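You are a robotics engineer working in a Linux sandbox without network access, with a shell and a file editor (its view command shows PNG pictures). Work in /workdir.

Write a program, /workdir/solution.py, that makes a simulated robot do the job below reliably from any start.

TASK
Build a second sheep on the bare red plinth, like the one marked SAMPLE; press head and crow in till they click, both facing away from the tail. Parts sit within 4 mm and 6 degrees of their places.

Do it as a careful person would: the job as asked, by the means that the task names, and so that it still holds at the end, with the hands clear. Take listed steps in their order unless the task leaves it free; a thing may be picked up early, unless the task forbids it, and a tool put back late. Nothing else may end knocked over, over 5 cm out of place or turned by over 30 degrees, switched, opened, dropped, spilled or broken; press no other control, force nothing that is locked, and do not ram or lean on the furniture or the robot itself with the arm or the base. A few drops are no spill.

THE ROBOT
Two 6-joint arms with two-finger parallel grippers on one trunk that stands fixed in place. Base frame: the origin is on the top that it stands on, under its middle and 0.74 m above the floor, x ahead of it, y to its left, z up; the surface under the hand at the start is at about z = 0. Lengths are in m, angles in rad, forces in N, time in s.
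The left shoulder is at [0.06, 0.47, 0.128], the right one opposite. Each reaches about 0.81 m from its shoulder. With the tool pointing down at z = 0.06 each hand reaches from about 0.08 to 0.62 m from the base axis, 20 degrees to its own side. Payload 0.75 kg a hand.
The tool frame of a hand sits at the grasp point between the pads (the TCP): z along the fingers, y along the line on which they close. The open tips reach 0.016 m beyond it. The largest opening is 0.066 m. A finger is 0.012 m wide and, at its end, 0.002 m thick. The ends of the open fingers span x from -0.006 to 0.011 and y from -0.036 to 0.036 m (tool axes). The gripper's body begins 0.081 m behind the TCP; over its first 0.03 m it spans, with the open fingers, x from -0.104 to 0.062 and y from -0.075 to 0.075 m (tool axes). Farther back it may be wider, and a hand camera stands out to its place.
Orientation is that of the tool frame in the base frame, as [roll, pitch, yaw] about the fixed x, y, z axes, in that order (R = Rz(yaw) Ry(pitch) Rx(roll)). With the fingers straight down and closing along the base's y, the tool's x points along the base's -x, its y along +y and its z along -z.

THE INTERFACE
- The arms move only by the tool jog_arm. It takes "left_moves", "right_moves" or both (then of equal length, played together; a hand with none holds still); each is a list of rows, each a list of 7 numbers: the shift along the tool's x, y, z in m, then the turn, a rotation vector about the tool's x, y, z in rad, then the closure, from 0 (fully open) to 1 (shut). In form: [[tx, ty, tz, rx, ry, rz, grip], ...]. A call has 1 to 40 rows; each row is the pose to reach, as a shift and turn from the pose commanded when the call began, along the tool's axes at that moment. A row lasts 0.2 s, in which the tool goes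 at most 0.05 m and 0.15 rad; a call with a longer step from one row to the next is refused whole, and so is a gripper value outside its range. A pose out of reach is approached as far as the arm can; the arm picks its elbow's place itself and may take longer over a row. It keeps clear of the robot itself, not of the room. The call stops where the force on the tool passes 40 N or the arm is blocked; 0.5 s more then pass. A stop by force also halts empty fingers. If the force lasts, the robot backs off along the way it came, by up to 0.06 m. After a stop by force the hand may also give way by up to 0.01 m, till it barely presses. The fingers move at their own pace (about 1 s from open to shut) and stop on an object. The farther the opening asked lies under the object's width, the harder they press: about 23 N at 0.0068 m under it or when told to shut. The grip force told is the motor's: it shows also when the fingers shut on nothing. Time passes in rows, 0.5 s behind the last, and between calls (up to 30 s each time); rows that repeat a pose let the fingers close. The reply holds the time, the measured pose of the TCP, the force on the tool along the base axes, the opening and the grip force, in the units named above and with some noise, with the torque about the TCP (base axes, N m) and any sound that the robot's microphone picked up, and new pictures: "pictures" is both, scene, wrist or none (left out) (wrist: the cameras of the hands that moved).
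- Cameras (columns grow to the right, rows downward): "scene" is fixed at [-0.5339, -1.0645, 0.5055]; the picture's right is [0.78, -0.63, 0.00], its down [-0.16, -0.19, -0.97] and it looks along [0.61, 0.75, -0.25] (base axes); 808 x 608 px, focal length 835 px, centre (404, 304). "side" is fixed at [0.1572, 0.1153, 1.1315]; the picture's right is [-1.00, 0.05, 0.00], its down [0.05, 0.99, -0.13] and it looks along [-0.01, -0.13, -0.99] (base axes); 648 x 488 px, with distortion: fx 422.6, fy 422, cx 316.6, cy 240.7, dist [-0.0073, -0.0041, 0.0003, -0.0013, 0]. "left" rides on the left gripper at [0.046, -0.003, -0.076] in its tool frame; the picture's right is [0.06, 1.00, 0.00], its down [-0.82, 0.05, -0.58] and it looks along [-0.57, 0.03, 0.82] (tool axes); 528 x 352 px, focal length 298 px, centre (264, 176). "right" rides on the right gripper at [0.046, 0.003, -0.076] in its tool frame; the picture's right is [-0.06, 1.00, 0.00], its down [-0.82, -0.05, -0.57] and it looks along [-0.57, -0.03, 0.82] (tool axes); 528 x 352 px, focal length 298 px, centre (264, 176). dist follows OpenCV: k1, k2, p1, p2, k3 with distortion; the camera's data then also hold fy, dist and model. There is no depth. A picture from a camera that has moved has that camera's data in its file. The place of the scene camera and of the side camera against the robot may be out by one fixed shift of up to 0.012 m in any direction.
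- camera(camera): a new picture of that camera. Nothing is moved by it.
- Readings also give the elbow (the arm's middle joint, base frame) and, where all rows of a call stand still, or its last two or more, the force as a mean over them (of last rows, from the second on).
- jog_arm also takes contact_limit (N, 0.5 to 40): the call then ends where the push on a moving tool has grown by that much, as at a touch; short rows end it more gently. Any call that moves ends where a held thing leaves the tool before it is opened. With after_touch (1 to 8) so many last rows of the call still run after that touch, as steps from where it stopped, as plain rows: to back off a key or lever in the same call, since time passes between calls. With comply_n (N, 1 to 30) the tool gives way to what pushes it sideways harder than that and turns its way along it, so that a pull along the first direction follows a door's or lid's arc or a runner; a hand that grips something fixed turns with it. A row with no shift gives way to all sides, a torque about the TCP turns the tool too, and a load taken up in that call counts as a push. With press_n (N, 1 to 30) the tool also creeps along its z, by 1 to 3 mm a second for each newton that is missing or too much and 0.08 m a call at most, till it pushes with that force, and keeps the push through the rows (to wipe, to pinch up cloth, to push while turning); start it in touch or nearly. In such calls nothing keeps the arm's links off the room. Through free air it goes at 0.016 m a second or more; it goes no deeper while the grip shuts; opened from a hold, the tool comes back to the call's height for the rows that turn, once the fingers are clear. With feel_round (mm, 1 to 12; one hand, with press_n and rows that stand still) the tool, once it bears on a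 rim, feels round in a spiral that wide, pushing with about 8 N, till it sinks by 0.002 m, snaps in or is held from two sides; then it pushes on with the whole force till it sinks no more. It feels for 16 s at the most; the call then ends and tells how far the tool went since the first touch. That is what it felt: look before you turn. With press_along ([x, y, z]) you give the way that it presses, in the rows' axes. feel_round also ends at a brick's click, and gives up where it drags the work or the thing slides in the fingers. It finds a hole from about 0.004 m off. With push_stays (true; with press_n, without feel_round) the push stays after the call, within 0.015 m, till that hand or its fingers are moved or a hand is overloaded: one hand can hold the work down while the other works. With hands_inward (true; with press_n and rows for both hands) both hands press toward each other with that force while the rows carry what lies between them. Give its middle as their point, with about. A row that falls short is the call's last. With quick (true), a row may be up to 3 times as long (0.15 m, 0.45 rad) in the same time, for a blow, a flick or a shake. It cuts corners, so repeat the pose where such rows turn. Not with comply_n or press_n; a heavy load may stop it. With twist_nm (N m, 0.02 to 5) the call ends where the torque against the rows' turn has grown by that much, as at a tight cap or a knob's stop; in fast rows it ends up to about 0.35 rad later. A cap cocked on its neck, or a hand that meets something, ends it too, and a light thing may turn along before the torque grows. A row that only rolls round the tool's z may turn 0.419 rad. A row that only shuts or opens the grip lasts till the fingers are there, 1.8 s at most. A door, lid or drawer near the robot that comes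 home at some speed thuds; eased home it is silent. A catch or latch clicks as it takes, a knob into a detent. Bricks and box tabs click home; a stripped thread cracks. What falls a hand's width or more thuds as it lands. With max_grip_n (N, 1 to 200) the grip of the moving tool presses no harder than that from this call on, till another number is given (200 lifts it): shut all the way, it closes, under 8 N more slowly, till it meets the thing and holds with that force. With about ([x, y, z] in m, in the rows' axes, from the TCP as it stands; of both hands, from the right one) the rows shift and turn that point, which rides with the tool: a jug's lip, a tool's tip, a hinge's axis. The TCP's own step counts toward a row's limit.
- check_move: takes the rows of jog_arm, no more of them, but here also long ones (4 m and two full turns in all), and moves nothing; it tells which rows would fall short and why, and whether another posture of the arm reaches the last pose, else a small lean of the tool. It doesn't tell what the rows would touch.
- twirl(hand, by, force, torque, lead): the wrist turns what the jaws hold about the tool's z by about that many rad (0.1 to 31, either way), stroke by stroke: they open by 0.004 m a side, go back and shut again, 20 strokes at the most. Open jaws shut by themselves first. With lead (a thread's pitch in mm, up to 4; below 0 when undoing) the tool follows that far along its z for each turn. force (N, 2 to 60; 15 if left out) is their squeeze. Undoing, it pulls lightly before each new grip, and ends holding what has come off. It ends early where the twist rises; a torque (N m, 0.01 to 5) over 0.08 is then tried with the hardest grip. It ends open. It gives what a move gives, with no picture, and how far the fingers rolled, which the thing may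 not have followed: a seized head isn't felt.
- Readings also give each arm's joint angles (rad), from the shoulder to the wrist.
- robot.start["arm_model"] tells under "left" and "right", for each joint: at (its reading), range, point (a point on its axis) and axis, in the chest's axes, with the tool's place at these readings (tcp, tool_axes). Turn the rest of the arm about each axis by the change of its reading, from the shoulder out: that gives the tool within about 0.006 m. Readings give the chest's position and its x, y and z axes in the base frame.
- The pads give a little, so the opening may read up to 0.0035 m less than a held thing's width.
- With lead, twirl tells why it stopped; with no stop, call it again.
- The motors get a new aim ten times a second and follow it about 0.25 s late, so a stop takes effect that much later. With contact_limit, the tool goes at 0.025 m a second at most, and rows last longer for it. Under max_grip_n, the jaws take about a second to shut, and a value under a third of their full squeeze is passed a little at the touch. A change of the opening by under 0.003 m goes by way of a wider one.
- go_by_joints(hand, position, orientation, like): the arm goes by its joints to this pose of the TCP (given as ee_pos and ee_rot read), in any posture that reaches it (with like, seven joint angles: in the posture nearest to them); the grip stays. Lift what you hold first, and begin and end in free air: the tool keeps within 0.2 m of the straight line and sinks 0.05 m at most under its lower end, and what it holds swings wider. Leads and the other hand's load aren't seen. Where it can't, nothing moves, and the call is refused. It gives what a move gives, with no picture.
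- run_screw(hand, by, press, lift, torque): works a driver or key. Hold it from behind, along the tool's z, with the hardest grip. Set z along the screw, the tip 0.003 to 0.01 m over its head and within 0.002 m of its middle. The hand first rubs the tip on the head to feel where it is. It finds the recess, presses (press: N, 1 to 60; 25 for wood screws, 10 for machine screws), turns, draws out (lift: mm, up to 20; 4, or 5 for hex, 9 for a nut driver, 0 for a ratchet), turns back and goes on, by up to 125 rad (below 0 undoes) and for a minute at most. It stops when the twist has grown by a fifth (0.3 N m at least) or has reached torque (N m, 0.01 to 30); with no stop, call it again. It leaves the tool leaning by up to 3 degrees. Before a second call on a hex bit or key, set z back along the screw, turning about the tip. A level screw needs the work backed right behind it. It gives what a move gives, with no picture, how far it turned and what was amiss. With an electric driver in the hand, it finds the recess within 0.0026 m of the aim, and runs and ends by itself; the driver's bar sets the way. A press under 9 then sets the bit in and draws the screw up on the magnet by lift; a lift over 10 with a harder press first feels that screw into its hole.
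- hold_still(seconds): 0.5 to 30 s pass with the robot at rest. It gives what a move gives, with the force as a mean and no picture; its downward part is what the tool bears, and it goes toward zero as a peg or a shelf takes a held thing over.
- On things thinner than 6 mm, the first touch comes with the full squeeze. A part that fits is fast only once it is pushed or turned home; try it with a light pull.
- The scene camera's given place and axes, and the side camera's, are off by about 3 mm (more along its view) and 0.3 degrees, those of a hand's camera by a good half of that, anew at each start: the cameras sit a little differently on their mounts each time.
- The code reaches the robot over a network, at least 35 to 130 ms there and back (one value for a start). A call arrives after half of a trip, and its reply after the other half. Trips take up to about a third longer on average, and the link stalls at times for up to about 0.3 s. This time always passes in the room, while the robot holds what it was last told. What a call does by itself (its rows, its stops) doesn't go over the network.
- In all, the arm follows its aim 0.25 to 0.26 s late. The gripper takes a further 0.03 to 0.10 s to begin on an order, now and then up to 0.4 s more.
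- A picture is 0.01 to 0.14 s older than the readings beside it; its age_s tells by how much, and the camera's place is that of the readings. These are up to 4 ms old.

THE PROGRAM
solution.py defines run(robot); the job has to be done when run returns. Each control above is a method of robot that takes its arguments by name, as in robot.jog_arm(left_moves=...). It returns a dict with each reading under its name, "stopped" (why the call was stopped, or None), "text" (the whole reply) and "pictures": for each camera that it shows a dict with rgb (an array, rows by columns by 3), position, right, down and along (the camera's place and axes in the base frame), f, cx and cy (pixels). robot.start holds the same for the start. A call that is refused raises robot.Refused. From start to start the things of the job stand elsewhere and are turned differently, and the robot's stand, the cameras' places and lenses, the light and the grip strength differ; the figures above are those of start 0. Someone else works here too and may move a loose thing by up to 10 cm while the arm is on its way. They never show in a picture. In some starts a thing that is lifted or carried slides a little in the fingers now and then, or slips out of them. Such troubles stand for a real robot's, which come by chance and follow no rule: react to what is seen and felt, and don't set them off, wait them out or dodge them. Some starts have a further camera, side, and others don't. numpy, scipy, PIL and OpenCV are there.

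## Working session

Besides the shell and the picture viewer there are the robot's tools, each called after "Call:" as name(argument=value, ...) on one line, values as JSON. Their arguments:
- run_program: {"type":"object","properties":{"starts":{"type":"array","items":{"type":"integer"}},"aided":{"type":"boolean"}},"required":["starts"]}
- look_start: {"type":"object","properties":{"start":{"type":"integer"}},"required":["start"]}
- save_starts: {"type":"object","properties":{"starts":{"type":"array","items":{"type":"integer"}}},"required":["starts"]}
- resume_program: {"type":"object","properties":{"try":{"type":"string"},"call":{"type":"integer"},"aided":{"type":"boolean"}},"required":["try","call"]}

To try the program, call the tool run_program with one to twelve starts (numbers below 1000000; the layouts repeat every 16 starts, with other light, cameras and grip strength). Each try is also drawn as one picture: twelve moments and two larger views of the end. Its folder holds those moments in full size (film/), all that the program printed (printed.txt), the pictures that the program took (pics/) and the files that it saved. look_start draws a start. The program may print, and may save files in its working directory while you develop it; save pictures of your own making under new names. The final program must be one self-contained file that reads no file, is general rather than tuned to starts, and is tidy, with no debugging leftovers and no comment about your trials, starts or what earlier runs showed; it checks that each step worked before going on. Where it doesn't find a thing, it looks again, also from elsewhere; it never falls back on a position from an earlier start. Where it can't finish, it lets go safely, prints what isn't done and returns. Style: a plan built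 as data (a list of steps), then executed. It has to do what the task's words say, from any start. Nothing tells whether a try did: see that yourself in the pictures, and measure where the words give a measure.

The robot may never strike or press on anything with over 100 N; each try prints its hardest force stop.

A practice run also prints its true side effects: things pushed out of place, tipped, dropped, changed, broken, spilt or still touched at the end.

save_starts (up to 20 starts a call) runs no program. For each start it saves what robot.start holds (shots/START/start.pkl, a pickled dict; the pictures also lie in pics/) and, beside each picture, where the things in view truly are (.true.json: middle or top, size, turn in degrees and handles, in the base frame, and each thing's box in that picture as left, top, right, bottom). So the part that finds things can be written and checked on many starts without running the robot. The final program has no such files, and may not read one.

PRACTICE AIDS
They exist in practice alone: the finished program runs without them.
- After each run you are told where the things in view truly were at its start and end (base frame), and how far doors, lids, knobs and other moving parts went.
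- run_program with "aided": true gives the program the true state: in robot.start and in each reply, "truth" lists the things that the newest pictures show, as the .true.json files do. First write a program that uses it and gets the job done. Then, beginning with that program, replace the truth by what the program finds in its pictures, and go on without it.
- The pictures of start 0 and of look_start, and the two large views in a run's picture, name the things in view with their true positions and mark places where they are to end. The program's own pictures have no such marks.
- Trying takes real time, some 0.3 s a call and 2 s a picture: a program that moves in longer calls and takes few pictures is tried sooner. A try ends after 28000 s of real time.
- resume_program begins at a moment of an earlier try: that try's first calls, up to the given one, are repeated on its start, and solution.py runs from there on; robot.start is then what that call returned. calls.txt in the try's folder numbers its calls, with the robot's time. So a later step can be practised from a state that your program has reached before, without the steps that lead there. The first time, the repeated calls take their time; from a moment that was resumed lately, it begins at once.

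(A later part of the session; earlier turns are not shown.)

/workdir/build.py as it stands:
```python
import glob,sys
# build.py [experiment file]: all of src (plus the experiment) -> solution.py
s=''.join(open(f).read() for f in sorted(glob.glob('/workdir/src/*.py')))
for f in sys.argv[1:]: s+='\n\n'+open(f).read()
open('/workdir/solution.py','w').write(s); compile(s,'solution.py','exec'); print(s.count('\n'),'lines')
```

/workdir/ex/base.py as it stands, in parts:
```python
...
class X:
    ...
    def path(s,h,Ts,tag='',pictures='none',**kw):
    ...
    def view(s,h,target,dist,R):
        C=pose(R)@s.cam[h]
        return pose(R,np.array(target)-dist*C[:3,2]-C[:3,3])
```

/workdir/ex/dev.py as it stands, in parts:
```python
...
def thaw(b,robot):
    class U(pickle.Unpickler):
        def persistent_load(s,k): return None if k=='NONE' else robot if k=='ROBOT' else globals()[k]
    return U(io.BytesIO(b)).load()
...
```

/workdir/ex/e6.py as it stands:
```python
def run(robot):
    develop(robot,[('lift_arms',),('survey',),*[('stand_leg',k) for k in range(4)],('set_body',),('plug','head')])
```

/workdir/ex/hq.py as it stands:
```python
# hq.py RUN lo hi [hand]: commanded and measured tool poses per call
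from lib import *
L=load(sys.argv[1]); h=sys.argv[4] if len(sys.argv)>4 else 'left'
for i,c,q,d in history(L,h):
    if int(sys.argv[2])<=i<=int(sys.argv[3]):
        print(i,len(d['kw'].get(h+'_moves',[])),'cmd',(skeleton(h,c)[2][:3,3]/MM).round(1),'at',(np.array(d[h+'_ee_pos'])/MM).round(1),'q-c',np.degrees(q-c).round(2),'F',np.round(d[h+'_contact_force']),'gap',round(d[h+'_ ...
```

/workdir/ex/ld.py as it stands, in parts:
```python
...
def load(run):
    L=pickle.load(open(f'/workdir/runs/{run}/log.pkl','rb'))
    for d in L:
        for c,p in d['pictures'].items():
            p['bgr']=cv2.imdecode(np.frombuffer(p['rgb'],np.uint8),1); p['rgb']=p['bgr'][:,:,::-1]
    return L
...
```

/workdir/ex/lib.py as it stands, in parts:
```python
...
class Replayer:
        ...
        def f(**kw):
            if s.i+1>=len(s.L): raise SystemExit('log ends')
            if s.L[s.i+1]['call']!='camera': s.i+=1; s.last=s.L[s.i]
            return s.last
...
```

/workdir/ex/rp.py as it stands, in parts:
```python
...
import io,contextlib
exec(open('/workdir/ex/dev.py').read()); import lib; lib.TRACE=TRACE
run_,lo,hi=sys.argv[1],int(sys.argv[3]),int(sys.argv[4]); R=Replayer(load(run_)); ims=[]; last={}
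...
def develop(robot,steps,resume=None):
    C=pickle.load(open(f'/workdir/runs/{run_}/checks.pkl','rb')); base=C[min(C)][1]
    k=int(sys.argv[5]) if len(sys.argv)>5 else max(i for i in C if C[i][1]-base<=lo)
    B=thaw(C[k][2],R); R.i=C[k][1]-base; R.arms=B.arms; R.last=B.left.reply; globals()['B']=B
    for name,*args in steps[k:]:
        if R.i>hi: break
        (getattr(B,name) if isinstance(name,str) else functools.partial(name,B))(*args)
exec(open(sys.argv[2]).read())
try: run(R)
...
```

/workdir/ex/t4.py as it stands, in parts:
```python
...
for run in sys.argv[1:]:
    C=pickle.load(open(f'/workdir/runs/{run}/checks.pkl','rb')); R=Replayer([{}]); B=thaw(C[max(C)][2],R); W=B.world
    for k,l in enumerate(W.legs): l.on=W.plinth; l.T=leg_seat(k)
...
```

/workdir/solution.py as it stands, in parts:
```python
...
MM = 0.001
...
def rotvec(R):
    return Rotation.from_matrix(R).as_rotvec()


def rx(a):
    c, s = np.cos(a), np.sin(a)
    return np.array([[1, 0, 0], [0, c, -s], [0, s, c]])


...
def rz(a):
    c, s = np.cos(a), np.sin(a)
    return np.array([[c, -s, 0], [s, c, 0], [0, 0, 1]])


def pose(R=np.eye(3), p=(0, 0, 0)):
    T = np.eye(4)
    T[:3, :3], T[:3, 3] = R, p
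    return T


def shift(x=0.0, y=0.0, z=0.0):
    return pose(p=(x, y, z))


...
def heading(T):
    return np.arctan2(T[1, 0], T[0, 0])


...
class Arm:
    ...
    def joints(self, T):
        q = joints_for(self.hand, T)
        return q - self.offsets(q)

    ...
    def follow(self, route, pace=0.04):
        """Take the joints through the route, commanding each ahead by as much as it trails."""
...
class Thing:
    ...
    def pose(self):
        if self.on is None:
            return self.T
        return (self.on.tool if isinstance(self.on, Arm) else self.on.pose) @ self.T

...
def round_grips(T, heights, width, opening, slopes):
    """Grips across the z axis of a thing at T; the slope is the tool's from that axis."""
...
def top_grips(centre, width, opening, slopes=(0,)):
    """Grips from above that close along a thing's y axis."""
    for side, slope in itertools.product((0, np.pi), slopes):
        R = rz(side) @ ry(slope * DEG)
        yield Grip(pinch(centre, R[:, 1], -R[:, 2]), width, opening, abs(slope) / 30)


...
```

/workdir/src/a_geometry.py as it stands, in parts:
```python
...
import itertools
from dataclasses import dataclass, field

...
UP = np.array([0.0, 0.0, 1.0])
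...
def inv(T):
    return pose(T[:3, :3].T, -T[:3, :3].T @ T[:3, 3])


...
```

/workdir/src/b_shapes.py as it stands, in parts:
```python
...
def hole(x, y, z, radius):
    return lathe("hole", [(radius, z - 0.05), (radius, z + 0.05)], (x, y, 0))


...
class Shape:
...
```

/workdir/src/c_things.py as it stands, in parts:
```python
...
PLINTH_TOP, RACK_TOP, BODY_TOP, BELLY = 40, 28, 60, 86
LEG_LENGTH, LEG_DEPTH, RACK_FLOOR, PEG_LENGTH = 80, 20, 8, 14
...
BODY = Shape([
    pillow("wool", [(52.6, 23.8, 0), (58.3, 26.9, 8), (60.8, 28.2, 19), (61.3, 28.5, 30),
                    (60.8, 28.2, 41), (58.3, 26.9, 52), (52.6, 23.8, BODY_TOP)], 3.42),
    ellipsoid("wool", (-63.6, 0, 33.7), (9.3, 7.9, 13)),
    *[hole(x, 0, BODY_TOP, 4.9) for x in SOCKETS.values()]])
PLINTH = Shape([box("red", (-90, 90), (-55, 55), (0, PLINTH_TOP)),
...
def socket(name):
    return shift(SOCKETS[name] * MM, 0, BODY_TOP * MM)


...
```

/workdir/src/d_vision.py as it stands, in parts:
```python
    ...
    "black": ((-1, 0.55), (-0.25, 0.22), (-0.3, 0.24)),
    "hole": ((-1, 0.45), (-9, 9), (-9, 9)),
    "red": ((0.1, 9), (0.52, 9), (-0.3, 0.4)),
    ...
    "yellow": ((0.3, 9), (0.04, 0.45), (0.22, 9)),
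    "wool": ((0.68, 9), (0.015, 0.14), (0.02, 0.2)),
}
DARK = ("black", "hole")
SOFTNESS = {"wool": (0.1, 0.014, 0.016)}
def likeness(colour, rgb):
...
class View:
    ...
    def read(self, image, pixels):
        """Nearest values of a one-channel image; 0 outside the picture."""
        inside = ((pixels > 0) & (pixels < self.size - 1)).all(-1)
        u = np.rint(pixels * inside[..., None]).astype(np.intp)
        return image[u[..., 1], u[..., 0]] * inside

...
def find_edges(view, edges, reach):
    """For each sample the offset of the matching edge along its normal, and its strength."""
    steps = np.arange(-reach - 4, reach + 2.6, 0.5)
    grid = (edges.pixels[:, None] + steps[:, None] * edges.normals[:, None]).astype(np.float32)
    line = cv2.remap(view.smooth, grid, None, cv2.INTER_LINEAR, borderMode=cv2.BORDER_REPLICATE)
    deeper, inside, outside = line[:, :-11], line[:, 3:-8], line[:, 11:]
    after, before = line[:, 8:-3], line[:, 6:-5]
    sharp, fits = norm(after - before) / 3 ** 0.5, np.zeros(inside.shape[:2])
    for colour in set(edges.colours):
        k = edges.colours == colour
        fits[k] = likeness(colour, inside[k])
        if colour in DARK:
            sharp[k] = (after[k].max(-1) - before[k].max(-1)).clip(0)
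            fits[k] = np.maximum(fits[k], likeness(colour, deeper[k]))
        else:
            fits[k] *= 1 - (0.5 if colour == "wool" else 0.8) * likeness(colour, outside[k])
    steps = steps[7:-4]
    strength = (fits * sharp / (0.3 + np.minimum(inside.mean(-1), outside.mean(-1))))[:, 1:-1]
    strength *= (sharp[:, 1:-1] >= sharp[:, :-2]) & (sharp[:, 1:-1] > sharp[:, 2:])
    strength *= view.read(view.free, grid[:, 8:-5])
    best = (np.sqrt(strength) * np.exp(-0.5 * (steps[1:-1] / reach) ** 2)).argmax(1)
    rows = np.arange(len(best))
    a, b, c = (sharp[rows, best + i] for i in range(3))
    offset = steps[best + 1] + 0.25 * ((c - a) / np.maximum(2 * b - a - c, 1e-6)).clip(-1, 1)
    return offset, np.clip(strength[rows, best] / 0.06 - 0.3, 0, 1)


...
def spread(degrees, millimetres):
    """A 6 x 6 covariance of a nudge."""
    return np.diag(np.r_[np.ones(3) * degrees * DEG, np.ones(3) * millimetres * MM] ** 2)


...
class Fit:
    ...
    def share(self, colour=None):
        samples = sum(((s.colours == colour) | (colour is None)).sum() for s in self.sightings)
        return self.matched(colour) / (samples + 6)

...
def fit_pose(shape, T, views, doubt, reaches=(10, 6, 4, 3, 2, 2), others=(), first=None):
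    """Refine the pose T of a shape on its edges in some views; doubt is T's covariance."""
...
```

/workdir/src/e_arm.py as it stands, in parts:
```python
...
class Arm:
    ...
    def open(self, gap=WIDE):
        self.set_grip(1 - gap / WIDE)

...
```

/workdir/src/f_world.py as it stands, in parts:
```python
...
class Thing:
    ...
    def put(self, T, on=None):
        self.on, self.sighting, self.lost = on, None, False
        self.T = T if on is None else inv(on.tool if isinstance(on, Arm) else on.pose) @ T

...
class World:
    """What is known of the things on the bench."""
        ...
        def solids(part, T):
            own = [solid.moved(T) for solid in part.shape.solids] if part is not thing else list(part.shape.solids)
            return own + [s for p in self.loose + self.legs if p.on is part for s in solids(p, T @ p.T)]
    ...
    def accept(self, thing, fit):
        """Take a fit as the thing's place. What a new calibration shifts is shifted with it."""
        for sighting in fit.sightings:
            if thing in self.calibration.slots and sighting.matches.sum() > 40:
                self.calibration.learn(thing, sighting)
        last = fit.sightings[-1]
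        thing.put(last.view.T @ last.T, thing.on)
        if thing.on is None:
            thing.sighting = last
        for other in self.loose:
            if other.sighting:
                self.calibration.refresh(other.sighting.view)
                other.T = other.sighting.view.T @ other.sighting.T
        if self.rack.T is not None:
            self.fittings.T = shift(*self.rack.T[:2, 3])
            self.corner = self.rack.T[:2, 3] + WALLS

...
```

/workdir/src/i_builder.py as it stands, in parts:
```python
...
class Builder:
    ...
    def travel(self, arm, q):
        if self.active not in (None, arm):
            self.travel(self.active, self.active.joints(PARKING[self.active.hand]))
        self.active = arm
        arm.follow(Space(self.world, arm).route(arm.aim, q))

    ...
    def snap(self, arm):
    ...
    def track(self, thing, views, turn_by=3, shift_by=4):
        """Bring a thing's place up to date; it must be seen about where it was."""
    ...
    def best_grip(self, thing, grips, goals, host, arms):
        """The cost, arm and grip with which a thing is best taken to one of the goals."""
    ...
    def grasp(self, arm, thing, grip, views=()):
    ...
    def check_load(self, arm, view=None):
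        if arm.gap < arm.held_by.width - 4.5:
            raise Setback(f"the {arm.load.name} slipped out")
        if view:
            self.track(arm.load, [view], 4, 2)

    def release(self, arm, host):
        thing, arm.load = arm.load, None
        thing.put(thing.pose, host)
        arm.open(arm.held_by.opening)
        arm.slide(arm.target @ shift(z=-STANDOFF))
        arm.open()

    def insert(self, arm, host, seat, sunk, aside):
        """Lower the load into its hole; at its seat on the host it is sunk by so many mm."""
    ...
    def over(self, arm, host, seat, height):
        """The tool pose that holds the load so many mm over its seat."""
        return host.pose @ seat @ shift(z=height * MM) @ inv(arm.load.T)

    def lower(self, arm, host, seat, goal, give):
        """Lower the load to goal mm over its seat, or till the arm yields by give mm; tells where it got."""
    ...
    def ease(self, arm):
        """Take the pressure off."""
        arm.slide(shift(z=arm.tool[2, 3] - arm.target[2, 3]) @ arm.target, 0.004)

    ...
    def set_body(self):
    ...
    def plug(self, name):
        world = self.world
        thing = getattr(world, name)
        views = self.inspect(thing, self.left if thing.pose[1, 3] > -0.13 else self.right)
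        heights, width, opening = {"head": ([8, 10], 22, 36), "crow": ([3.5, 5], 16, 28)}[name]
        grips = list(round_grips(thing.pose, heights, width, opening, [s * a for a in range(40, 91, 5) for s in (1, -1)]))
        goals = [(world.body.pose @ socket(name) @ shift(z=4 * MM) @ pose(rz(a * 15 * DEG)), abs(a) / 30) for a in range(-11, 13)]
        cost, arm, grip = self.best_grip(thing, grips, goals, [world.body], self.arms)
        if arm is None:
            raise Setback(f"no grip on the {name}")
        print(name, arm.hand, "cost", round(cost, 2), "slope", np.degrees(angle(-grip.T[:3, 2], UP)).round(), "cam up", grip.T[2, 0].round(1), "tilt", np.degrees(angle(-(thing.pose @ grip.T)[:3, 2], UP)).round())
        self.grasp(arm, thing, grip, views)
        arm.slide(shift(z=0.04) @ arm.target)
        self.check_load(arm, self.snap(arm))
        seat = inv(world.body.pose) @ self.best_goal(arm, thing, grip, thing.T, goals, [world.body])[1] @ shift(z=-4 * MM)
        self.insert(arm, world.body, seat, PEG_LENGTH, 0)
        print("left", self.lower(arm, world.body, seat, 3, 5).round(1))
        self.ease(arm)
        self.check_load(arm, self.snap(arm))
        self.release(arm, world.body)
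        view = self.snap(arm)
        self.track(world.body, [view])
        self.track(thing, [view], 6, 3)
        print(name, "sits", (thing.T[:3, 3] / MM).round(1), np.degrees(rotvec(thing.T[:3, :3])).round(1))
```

Call:
run_program(starts=[0,9], aided=true)

```text
start 0: the program ran to its end; ended at 271 s after 203 calls; force stops 0; side effects: sheep head is still touched; picture: runs/013_start0/film.png
truly, at the start (base frame, m): red drilled plinth middle [0.322, 0.173, 0.02], turned 179.0 degrees; black dowel leg middle [0.199, 0.366, 0.048], turned -90.0 degrees; black dowel leg middle [0.251, 0.366, 0.048], turned -90.0 degrees; black dowel leg middle [0.199, 0.314, 0.048], turned -90.0 degrees; black dowel leg middle [0.251, 0.314, 0.048], turned -90.0 degrees; woolly sheep body middle [0.4, 0.369, 0.03], turned -97.0 degrees; black sheep head middle [0.103, -0.097, 0.012], turned -7.0 degrees; wooden crow middle [0.149, 0.069, 0.009], turned 65.0 degrees; cracked chimney middle [0.265, -0.405, 0.062], turned -90.0 degrees; yellow acorn finial middle [0.317, -0.25, 0.175], turned -90.0 degrees; yellow acorn finial middle [0.224, -0.304, 0.175], turned -90.0 degrees; scrap tray middle [0.275, -0.54, 0.015], turned -90.0 degrees; leaflet middle [0.584, -0.33, 0.133], turned -90.0 degrees; round lantern roof middle [0.255, -0.25, 0.189], turned -90.0 degrees; white chimney middle [0.255, -0.25, 0.086], turned -90.0 degrees; black candle lantern middle [0.255, -0.25, 0.084], turned -90.0 degrees
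truly, at the end (base frame, m): red drilled plinth middle [0.322, 0.173, 0.02], turned 179.0 degrees; black dowel leg middle [0.354, 0.185, 0.06], turned -92.0 degrees; black dowel leg middle [0.353, 0.16, 0.06], turned -139.0 degrees; black dowel leg middle [0.292, 0.186, 0.06], turned -102.0 degrees; black dowel leg middle [0.291, 0.161, 0.06], turned -103.0 degrees; woolly sheep body middle [0.317, 0.173, 0.115], turned 179.0 degrees; black sheep head middle [0.344, 0.166, 0.197], turned 29.0 degrees; wooden crow middle [0.149, 0.069, 0.009], turned 65.0 degrees; finished sample sheep middle [0.529, 0.129, 0.097], turned -82.0 degrees; yellow acorn finial middle [0.224, -0.304, 0.175], turned -90.0 degrees; yellow acorn finial middle [0.317, -0.25, 0.175], turned -90.0 degrees; cracked chimney middle [0.265, -0.405, 0.062], turned -90.0 degrees; round lantern roof middle [0.255, -0.25, 0.189], turned -90.0 degrees; yellow acorn finial middle [0.224, -0.196, 0.175], turned -90.0 degrees; scrap tray middle [0.275, -0.54, 0.015], turned -90.0 degrees; white chimney middle [0.255, -0.25, 0.086], turned -90.0 degrees
leg [-0.  -0.3 22.2] left -1.3
leg [ 0.1  0.7 22.6] left -1.6
leg [ 0.3 -0.4 23. ] left -1.6
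leg [ 0.1 -0.5 23.8] left -1.0
body [-0.  -0.1 16.5] left -3.6
head left cost 1.39 slope 80.0 cam up -1.0 tilt 26.0
FAILED (7, 'plug', 'head') Setback('the body is not where it was')
wall 366

start 9: the program ran to its end; ended at 216 s after 162 calls; force stops 0; side effects: sheep body is still touched; picture: runs/013_start9/film.png
truly, at the start (base frame, m): red drilled plinth middle [0.227, 0.066, 0.02], turned 176.0 degrees; black dowel leg middle [0.249, 0.316, 0.048], turned -90.0 degrees; black dowel leg middle [0.301, 0.316, 0.048], turned -90.0 degrees; black dowel leg middle [0.249, 0.264, 0.048], turned -90.0 degrees; black dowel leg middle [0.301, 0.264, 0.048], turned -90.0 degrees; woolly sheep body middle [0.435, 0.203, 0.03], turned -60.0 degrees; black sheep head middle [0.204, 0.249, 0.012], turned 144.0 degrees; wooden crow middle [0.212, -0.077, 0.008], turned 63.0 degrees; cracked chimney middle [0.315, -0.455, 0.062], turned -90.0 degrees; yellow acorn finial middle [0.274, -0.354, 0.175], turned -90.0 degrees; yellow acorn finial middle [0.367, -0.3, 0.175], turned -90.0 degrees; round lantern roof middle [0.305, -0.3, 0.189], turned -90.0 degrees; white chimney middle [0.305, -0.3, 0.086], turned -90.0 degrees; scrap tray middle [0.325, -0.59, 0.015], turned -90.0 degrees; yellow acorn finial middle [0.274, -0.246, 0.175], turned -90.0 degrees; black candle lantern middle [0.305, -0.3, 0.084], turned -90.0 degrees
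truly, at the end (base frame, m): red drilled plinth middle [0.227, 0.066, 0.02], turned 176.0 degrees; black dowel leg middle [0.196, 0.056, 0.06], turned -122.0 degrees; black dowel leg middle [0.197, 0.08, 0.06], turned -128.0 degrees; black dowel leg middle [0.257, 0.052, 0.06], turned -128.0 degrees; black dowel leg middle [0.259, 0.077, 0.06], turned -105.0 degrees; woolly sheep body middle [0.236, 0.141, 0.147], turned -3.0 degrees; black sheep head middle [0.204, 0.249, 0.012], turned 144.0 degrees; wooden crow middle [0.212, -0.077, 0.008], turned 63.0 degrees; yellow acorn finial middle [0.274, -0.354, 0.175], turned -90.0 degrees; yellow acorn finial middle [0.367, -0.3, 0.175], turned -90.0 degrees; round lantern roof middle [0.305, -0.3, 0.189], turned -90.0 degrees; cracked chimney middle [0.315, -0.455, 0.062], turned -90.0 degrees; yellow acorn finial middle [0.274, -0.246, 0.175], turned -90.0 degrees; white chimney middle [0.305, -0.3, 0.086], turned -90.0 degrees; scrap tray middle [0.325, -0.59, 0.015], turned -90.0 degrees; black candle lantern middle [0.305, -0.3, 0.084], turned -90.0 degrees
leg [-0.7  0.3 23.4] left -0.2
leg [-0.7 -0.3 22.7] left -1.4
leg [-0.3 -0.5 23.2] left -0.9
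leg [ 0.1 -0.2 22.5] left -1.9
FAILED (6, 'set_body') Setback('the body is not where it was')
wall 304
```

```bash
cd /workdir && export OMP_NUM_THREADS=1; python ex/rp.py 013_start9 ex/e6.py 148 170; cp v/a.png v/b.png; python ex/rp.py 013_start0 ex/e6.py 157 210
```

```text
END Setback('the body is not where it was')
c151 body s=0.90/152 m=0.69 [ 0.  -0.1 -0.2] [-0.2  0.8  0.2]
c157 body s=0.77/260 m=0.61 [-0.  -0.2 -0.4] [0.2 0.4 0.6]
c160 body s=0.66/107 m=0.59 [-0.9 -0.4 -0.4] [ 0.3 -1.1  0.1]
c162 plinth s=0.78/42 m=0.11 [-0.   0.  -0.2] [ 0.8 -0.3 -0.1]
c162 body s=0.41/67 m=0.57 [-0.1 -0.3  0.1] [ 0.4 -0.1  0.3]
body [-0.  -0.1 16.5] left -3.6
head left cost 1.39 slope 80.0 cam up -1.0 tilt 26.0
END Setback('the body is not where it was')
c159 body s=0.65/232 m=0.59 [ 0.  -0.3 -0.5] [ 1.1 -0.3  1.3]
c164 body s=0.60/105 m=0.49 [-0.4 -0.9  0.2] [ 0.8 -0.7  0.6]
c166 plinth s=0.83/55 m=0.00 [-0.   0.   0.3] [ 0.1  0.3 -0.5]
c166 body s=0.68/120 m=0.54 [0.3 0.2 0.4] [-0.5 -0.1 -0.4]
c170 lower 10.5 9.8 [ 2. -0.  4.]  
c171 lower -0.2 0.3 [ 2. -2.  6.]  
c172 lower -4.0 -0.1 [ 5. -5. 15.]  
c173 lower -5.5 -0.2 [ 4. -6. 17.]  
c174 lower -7.0 -0.3 [ 2. -3. 18.]  
c175 lower -8.5 -1.2 [ 4. -4. 17.]  
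c176 lower -10.0 -1.8 [ 3. -4. 18.]  
c177 lower -11.5 -2.3 [ 2. -3. 19.]  
c178 lower -12.3 -3.1 [ 3. -4. 19.]  
c179 lower -13.1 -3.6 [ 5. -2. 20.]  
c184 plinth s=0.71/196 m=0.76 [-0.1 -0.1 -0.4] [-0.6 -0.9 -0.5]
c191 head s=0.77/251 m=0.81 [-0.2  0.2  0.1] [ 0.2 -0.7 -0.6]
c198 head s=0.82/403 m=0.85 [-0.1  0.1  0. ] [-0.5 -0.6  0.3]
c201 head s=0.81/87 m=0.84 [-0.9 -0.6  0.4] [0.5 0.4 0.3]
c203 body s=0.00/0 m=0.00 [-0.  0.  0.] [ 0. -0.  0.]
```

View /workdir/v/a.png

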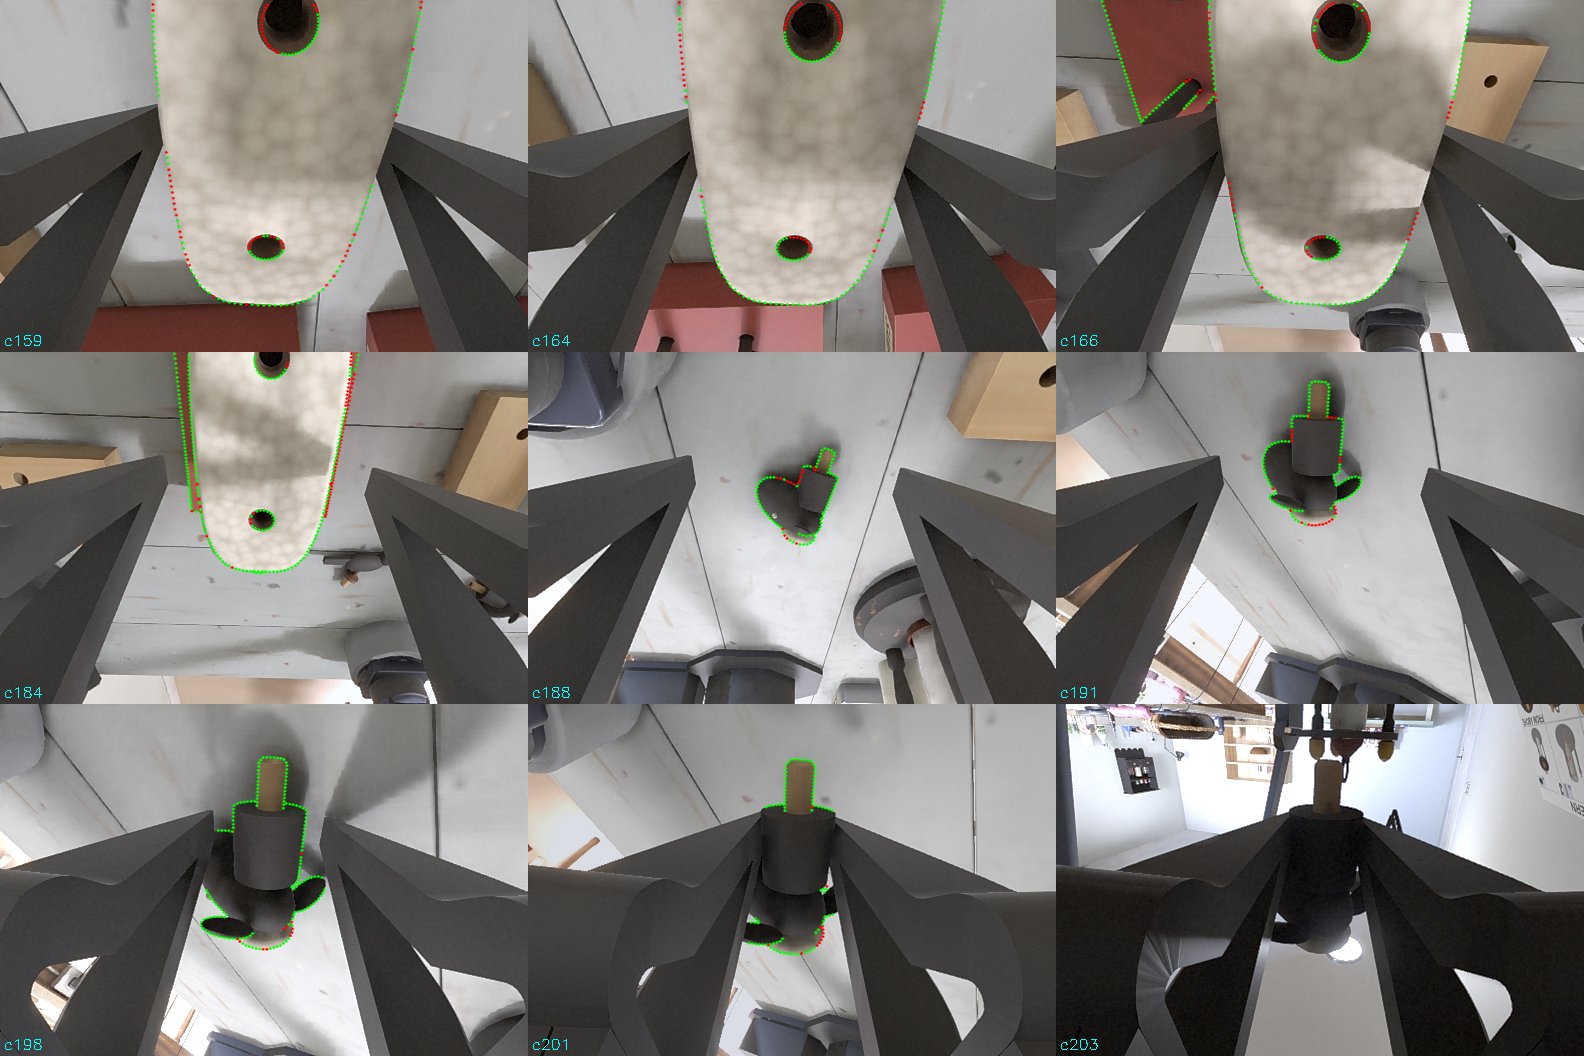

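View /workdir/v/b.png

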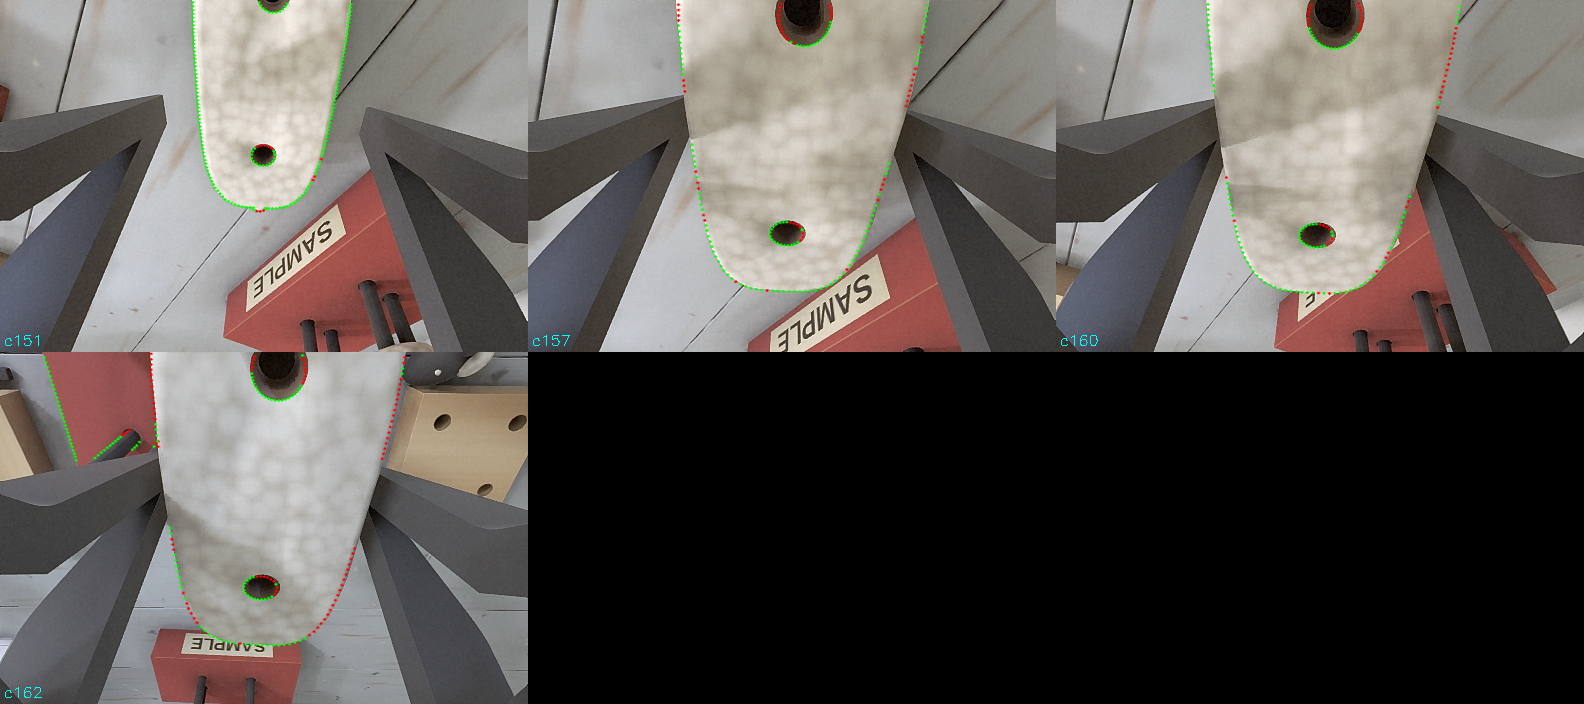

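```bash
cd /workdir
python - <<'E'
s=open('src/d_vision.py').read()
s=s.replace('''    "hole": ((-1, 0.45), (-9, 9), (-9, 9)),''','''    "hole": ((-1, 0.55), (-9, 9), (-9, 9)),''')
s=s.replace('''    "wool": ((0.68, 9), (0.015, 0.14), (0.02, 0.2)),
''','''    "wool": ((0.68, 9), (0.015, 0.14), (0.02, 0.2)),
    "pale": ((0.45, 9), (-0.2, 0.3), (-0.2, 0.27)),
''')
s=s.replace('''        else:
            fits[k] *= 1 - (0.5 if colour == "wool" else 0.8) * likeness(colour, outside[k])''','''        elif colour == "wool":
            fits[k] = np.maximum(fits[k], 0.5 * likeness("pale", deeper[k]))
        else:
            fits[k] *= 1 - 0.8 * likeness(colour, outside[k])''')
open('src/d_vision.py','w').write(s)
s=open('src/f_world.py').read()
s=s.replace('''        thing.put(last.view.T @ last.T, thing.on)
        if thing.on is None:''','''        if thing is self.body and thing.on is self.plinth:
            thing, last = self.plinth, replace(last, T=last.T @ inv(thing.T))
        thing.put(last.view.T @ last.T, thing.on)
        if thing.on is None:''')
open('src/f_world.py','w').write(s)
s=open('src/a_geometry.py').read()
s=s.replace('dataclass, field','dataclass, replace')
open('src/a_geometry.py','w').write(s)
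E
cat > ex/t5.py <<'E'
from lib import *
exec(open('/workdir/ex/dev.py').read())
from scipy.optimize import minimize
D=[]
for run,calls in (('013_start0',(153,159,164,166,184)),('013_start9',(151,157,160,162))):
    R=Replayer(load(run)); C=pickle.load(open(f'/workdir/runs/{run}/checks.pkl','rb')); B=thaw(C[6][2],R); R.i=C[6][1]; R.arms=B.arms; R.last=B.left.reply
    _a=World.accept
    def acc(W,t,f):
        if t is W.body: s=f.sightings[-1]; D.append((s.view,s.T))
        _a(W,t,f)
    World.accept=acc
    try: B.set_body()
    except BaseException as e: print(repr(e))
    World.accept=_a
print(len(D))
for r in (4.9,5.2,5.5):
  for xs in ((33,-24),(32,-24),(33,-25),(34,-24)):
    sh=Shape([*BODY.solids[:2],*[hole(x,0,60,r) for x in xs]]); o=[]
    for v,T in D:
        T0,d0=v.T,v.doubt; v.T=np.eye(4); v.doubt=spread(.001,.01); f=fit_pose(sh,T,[v],spread(1,2),(5,3,2,2)); v.T=T0; o.append((f.share('hole'),f.share('wool')))
    print(r,xs,np.mean(o,0).round(2),np.array(o)[:,1].round(2))
E
export OMP_NUM_THREADS=1; python ex/t5.py 2>&1 | tail -14
```

```text
SystemExit('log ends')
8
4.9 (33, -24) [0.59 0.76] [0.84 0.69 0.74 0.82 0.91 0.72 0.69 0.65]
4.9 (32, -24) [0.5  0.76] [0.84 0.69 0.77 0.81 0.9  0.73 0.7  0.65]
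4.9 (33, -25) [0.45 0.75] [0.81 0.67 0.73 0.82 0.92 0.73 0.7  0.65]
4.9 (34, -24) [0.43 0.76] [0.85 0.67 0.74 0.82 0.92 0.74 0.7  0.66]
5.2 (33, -24) [0.87 0.74] [0.84 0.66 0.73 0.82 0.9  0.71 0.65 0.62]
5.2 (32, -24) [0.54 0.75] [0.84 0.66 0.76 0.81 0.9  0.7  0.66 0.64]
5.2 (33, -25) [0.64 0.75] [0.79 0.66 0.76 0.82 0.92 0.73 0.68 0.62]
5.2 (34, -24) [0.76 0.75] [0.82 0.68 0.74 0.82 0.91 0.72 0.69 0.63]
5.5 (33, -24) [0.68 0.74] [0.83 0.68 0.76 0.8  0.88 0.7  0.67 0.64]
5.5 (32, -24) [0.47 0.75] [0.84 0.68 0.73 0.8  0.92 0.72 0.67 0.67]
5.5 (33, -25) [0.59 0.74] [0.8  0.65 0.78 0.79 0.89 0.73 0.68 0.62]
5.5 (34, -24) [0.73 0.75] [0.83 0.66 0.74 0.79 0.94 0.71 0.67 0.64]
```

```bash
cd /workdir && python - <<'E'
s=open('src/c_things.py').read()
s=s.replace("hole(x, 0, BODY_TOP, 4.9)","hole(x, 0, BODY_TOP, 5.25)")
open('src/c_things.py','w').write(s)
s=open('src/i_builder.py').read()
s=s.replace("[s * a for a in range(40, 91, 5) for s in (1, -1)]","range(-90, -39, 5)")
s=s.replace('''        self.insert(arm, world.body, seat, PEG_LENGTH, 0)
''','''        self.travel(arm, arm.joints(shift(z=0.05) @ self.over(arm, world.body, seat, 14) @ shift(z=-0.13)))
        self.track(world.plinth, [self.snap(arm)], 3, 8)
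        self.insert(arm, world.body, seat, PEG_LENGTH, 0)
''')
s+='''
    def face(self, name):
        world, arm = self.world, self.left
        thing, body = getattr(world, name), world.body
        centre, width, opening = {"head": ((14, 0, 28), 25.5, 40), "crow": ((-1, 0, 27), 18, 34)}[name]
        goals = [(body.pose @ socket(name), 0)]
        cost, arm, grip = self.best_grip(thing, list(top_grips(centre, width, opening, (0, 10, -10, 20, -20))), goals, [body], self.arms)
        print("face", cost, arm and arm.hand)
        self.grasp(arm, thing, grip)
        print("gap", arm.gap)
        self.check_load(arm, self.snap(arm))
        seat = inv(body.pose) @ thing.pose
        yaw, height = heading(seat), (seat[2, 3] - BODY_TOP * MM) / MM
        route = []
        for a in np.linspace(yaw, 0, int(abs(yaw) / 0.1) + 2):
            route.append(arm.joints(self.over(arm, body, socket(name) @ pose(rz(a)), height)))
        arm.follow(route, 0.004)
        view = self.snap(arm)
        self.check_load(arm, view)
        self.track(body, [view], 2, 2)
        seat = inv(body.pose) @ thing.pose
        print("turned", (seat[:3, 3] / MM).round(1), np.degrees(rotvec(seat[:3, :3])).round(1))
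        print("left", self.lower(arm, body, socket(name), -3, 14).round(1))
        self.check_load(arm, self.snap(arm))
        self.ease(arm)
        self.release(arm, body)
        view = self.snap(arm)
        self.track(body, [view])
        self.track(thing, [view], 6, 3)
        print(name, "sits", (thing.T[:3, 3] / MM).round(1), np.degrees(rotvec(thing.T[:3, :3])).round(1))
'''
open('src/i_builder.py','w').write(s)
E
cat > ex/e6.py <<'E'
def run(robot):
    develop(robot,[('lift_arms',),('survey',),*[('stand_leg',k) for k in range(4)],('set_body',),('plug','head'),('face','head'),('plug','crow'),('face','crow')],RESUME)
E
cat > mk.sh <<'E'
#!/bin/bash
# mk.sh EXP [RUN STEP]: builds a development solution.py, resuming at a checkpoint if given
if [ -n "$2" ]; then echo "RESUME=('$2',$3)" > ex/_res.py; python -c "
import pickle; print('resume at call',pickle.load(open('runs/$2/checks.pkl','rb'))[$3][1])"; else echo "RESUME=None" > ex/_res.py; fi
python build.py ex/dev.py ex/_res.py $1
E
chmod +x mk.sh; sed -i 's/^exec(open(sys.argv\[2\]).read())/RESUME=None; exec(open(sys.argv[2]).read())/' ex/rp.py; ./mk.sh ex/e6.py 013_start0 7; python - <<'E'
import sys; sys.path.insert(0,'/workdir/ex')
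from lib import *
print([g.T[2,0].round(1) for g in round_grips(pose(rx(1.2)),[8],22,36,[-70])])
E
```

```text
resume at call 184
1570 lines
[np.float64(-0.9), np.float64(-0.9), np.float64(-0.9), np.float64(-0.9), np.float64(-0.9), np.float64(-0.9), np.float64(-0.9), np.float64(-0.9), np.float64(-0.9), np.float64(-0.9)]
```

```bash
cd /workdir && sed -i 's/range(-90, -39, 5)/range(40, 91, 5)/' src/i_builder.py && ./mk.sh ex/e6.py 013_start0 7
```

```text
resume at call 184
1570 lines
```

Call:
resume_program(try="013_start0", call=184, aided=true)

```text
start 0: the program ran to its end; ended at 333 s after 66 calls; force stops 0; side effects: sheep head is still touched; picture: runs/014_start0/film.png
truly, at the start (base frame, m): red drilled plinth middle [0.322, 0.173, 0.02], turned 179.0 degrees; black dowel leg middle [0.199, 0.366, 0.048], turned -90.0 degrees; black dowel leg middle [0.251, 0.366, 0.048], turned -90.0 degrees; black dowel leg middle [0.199, 0.314, 0.048], turned -90.0 degrees; black dowel leg middle [0.251, 0.314, 0.048], turned -90.0 degrees; woolly sheep body middle [0.4, 0.369, 0.03], turned -97.0 degrees; black sheep head middle [0.103, -0.097, 0.012], turned -7.0 degrees; wooden crow middle [0.149, 0.069, 0.009], turned 65.0 degrees; cracked chimney middle [0.265, -0.405, 0.062], turned -90.0 degrees; yellow acorn finial middle [0.317, -0.25, 0.175], turned -90.0 degrees; yellow acorn finial middle [0.224, -0.304, 0.175], turned -90.0 degrees; scrap tray middle [0.275, -0.54, 0.015], turned -90.0 degrees; leaflet middle [0.584, -0.33, 0.133], turned -90.0 degrees; round lantern roof middle [0.255, -0.25, 0.189], turned -90.0 degrees; white chimney middle [0.255, -0.25, 0.086], turned -90.0 degrees; black candle lantern middle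 [0.255, -0.25, 0.084], turned -90.0 degrees
truly, at the end (base frame, m): red drilled plinth middle [0.322, 0.173, 0.02], turned 179.0 degrees; black dowel leg middle [0.352, 0.185, 0.06], turned -93.0 degrees; black dowel leg middle [0.352, 0.16, 0.06], turned -140.0 degrees; black dowel leg middle [0.29, 0.185, 0.06], turned -102.0 degrees; black dowel leg middle [0.29, 0.16, 0.06], turned -102.0 degrees; woolly sheep body middle [0.314, 0.173, 0.115], turned 180.0 degrees; black sheep head middle [0.368, 0.173, 0.165], turned -178.0 degrees; wooden crow middle [0.149, 0.069, 0.009], turned 65.0 degrees; finished sample sheep middle [0.529, 0.129, 0.097], turned -82.0 degrees; yellow acorn finial middle [0.224, -0.304, 0.175], turned -90.0 degrees; yellow acorn finial middle [0.317, -0.25, 0.175], turned -90.0 degrees; cracked chimney middle [0.265, -0.405, 0.062], turned -90.0 degrees; round lantern roof middle [0.255, -0.25, 0.189], turned -90.0 degrees; yellow acorn finial middle [0.224, -0.196, 0.175], turned -90.0 degrees; scrap tray middle [0.275, -0.54, 0.015], turned -90.0 degrees; white chimney middle [0.255, -0.25, 0.086], turned -90.0 degrees
head left cost 1.45 slope 70.0 cam up 0.9 tilt 12.0
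head [ 0.  -0.  17.4] left 5.7
head sits [33.7 -1.  65.3] [   0.4    0.8 -135.3]
face 0.8040757525344191 left
gap 24.2
turned [33.6  0.  65.7] [-0.1  0.  -2.3]
left -6.5
FAILED (8, 'face', 'head') Setback('the head is not where it was')
wall 172
```

```bash
cd /workdir && export OMP_NUM_THREADS=1; grep -v "^ " runs/014_start0/trace.txt | tail -n +5 | cut -c1-110; python ex/rp.py 014_start0 ex/e6.py 14 70 7 > /dev/null
```

```text
c22 plinth s=0.84/64 m=0.25 [ 0.   0.1 -0.1] [-0.6 -0.3  0. ]
c24 body s=0.87/51 m=0.77 [-0.3 -0.1 -0.7] [0.2 0.2 0.4]
c24 head s=0.85/125 m=0.84 [ 0.1 -0.1 -0.1] [ 0.1  0.  -0.1]
c29 body s=0.86/49 m=0.70 [-0.1  0.1  0.7] [-0.1 -0.3  0.4]
c30 lower 11.4 12.1 [1. 1. 4.]  
c31 lower 9.9 10.9 [ 0. -0.  5.]  
c32 lower 8.4 9.9 [2. 1. 4.]  
c33 lower 4.8 8.8 [1. 0. 6.]  
c34 lower 3.6 7.0 [1. 1. 6.]  
c35 lower 2.0 5.9 [2. 1. 7.]  
c36 lower 0.8 5.7 [1. 0. 8.]  
c38 head s=0.89/129 m=0.87 [-0.   0.3 -0. ] [-0.1  0.  -0.1]
c42 body s=0.84/208 m=0.42 [-0.4 -0.6  0.1] [-0.1  0.4  0.2]
c42 head s=0.93/92 m=0.92 [-0.5 -0.2 -0.1] [ 0.4  0.  -0.3]
--- 8 face ['head'] call 226
c46 body s=0.90/204 m=0.73 [-0.3 -0.5  0.4] [ 1.4 -0.2 -0.5]
c51 head s=0.89/297 m=0.88 [-0.5  0.2 -0.1] [ 0.2  0.  -0.1]
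c53 head s=0.88/144 m=0.87 [-0.2  0.1 -0.4] [-0.2  0.  -0.1]
c55 head s=0.92/159 m=0.90 [-0.   0.2 -0. ] [-0.1 -0.   0. ]
c55 body s=0.80/24 m=0.00 [ 0.1 -0.   2. ] [-0.5 -1.  -0.5]
c56 lower -2.9 4.1 [ 9. -7.  9.]  
c57 lower -4.0 3.7 [ 9. -6. 10.]  
c58 lower -5.0 3.7 [ 8. -6.  9.]  
c59 lower -6.5 2.2 [ 1.  2. 13.]  
c60 lower -8.0 1.3 [ 4. -1. 15.]  
c61 lower -9.5 0.8 [ 4. -2. 16.]  
c62 lower -11.0 0.1 [ 6. -4. 20.]  
c63 lower -12.5 -0.4 [ 8. -6. 22.]  
c64 lower -14.0 -1.2 [ 8. -5. 22.]  
c65 lower -15.2 -6.5 [ 4. -1. 12.]  
c66 head s=0.15/23 m=0.18 [-0.4 -2.   0.7] [ 1.4 -0.2  4.5]
Traceback (most recent call last):
<run_path>.Setback: the head is not where it was
```

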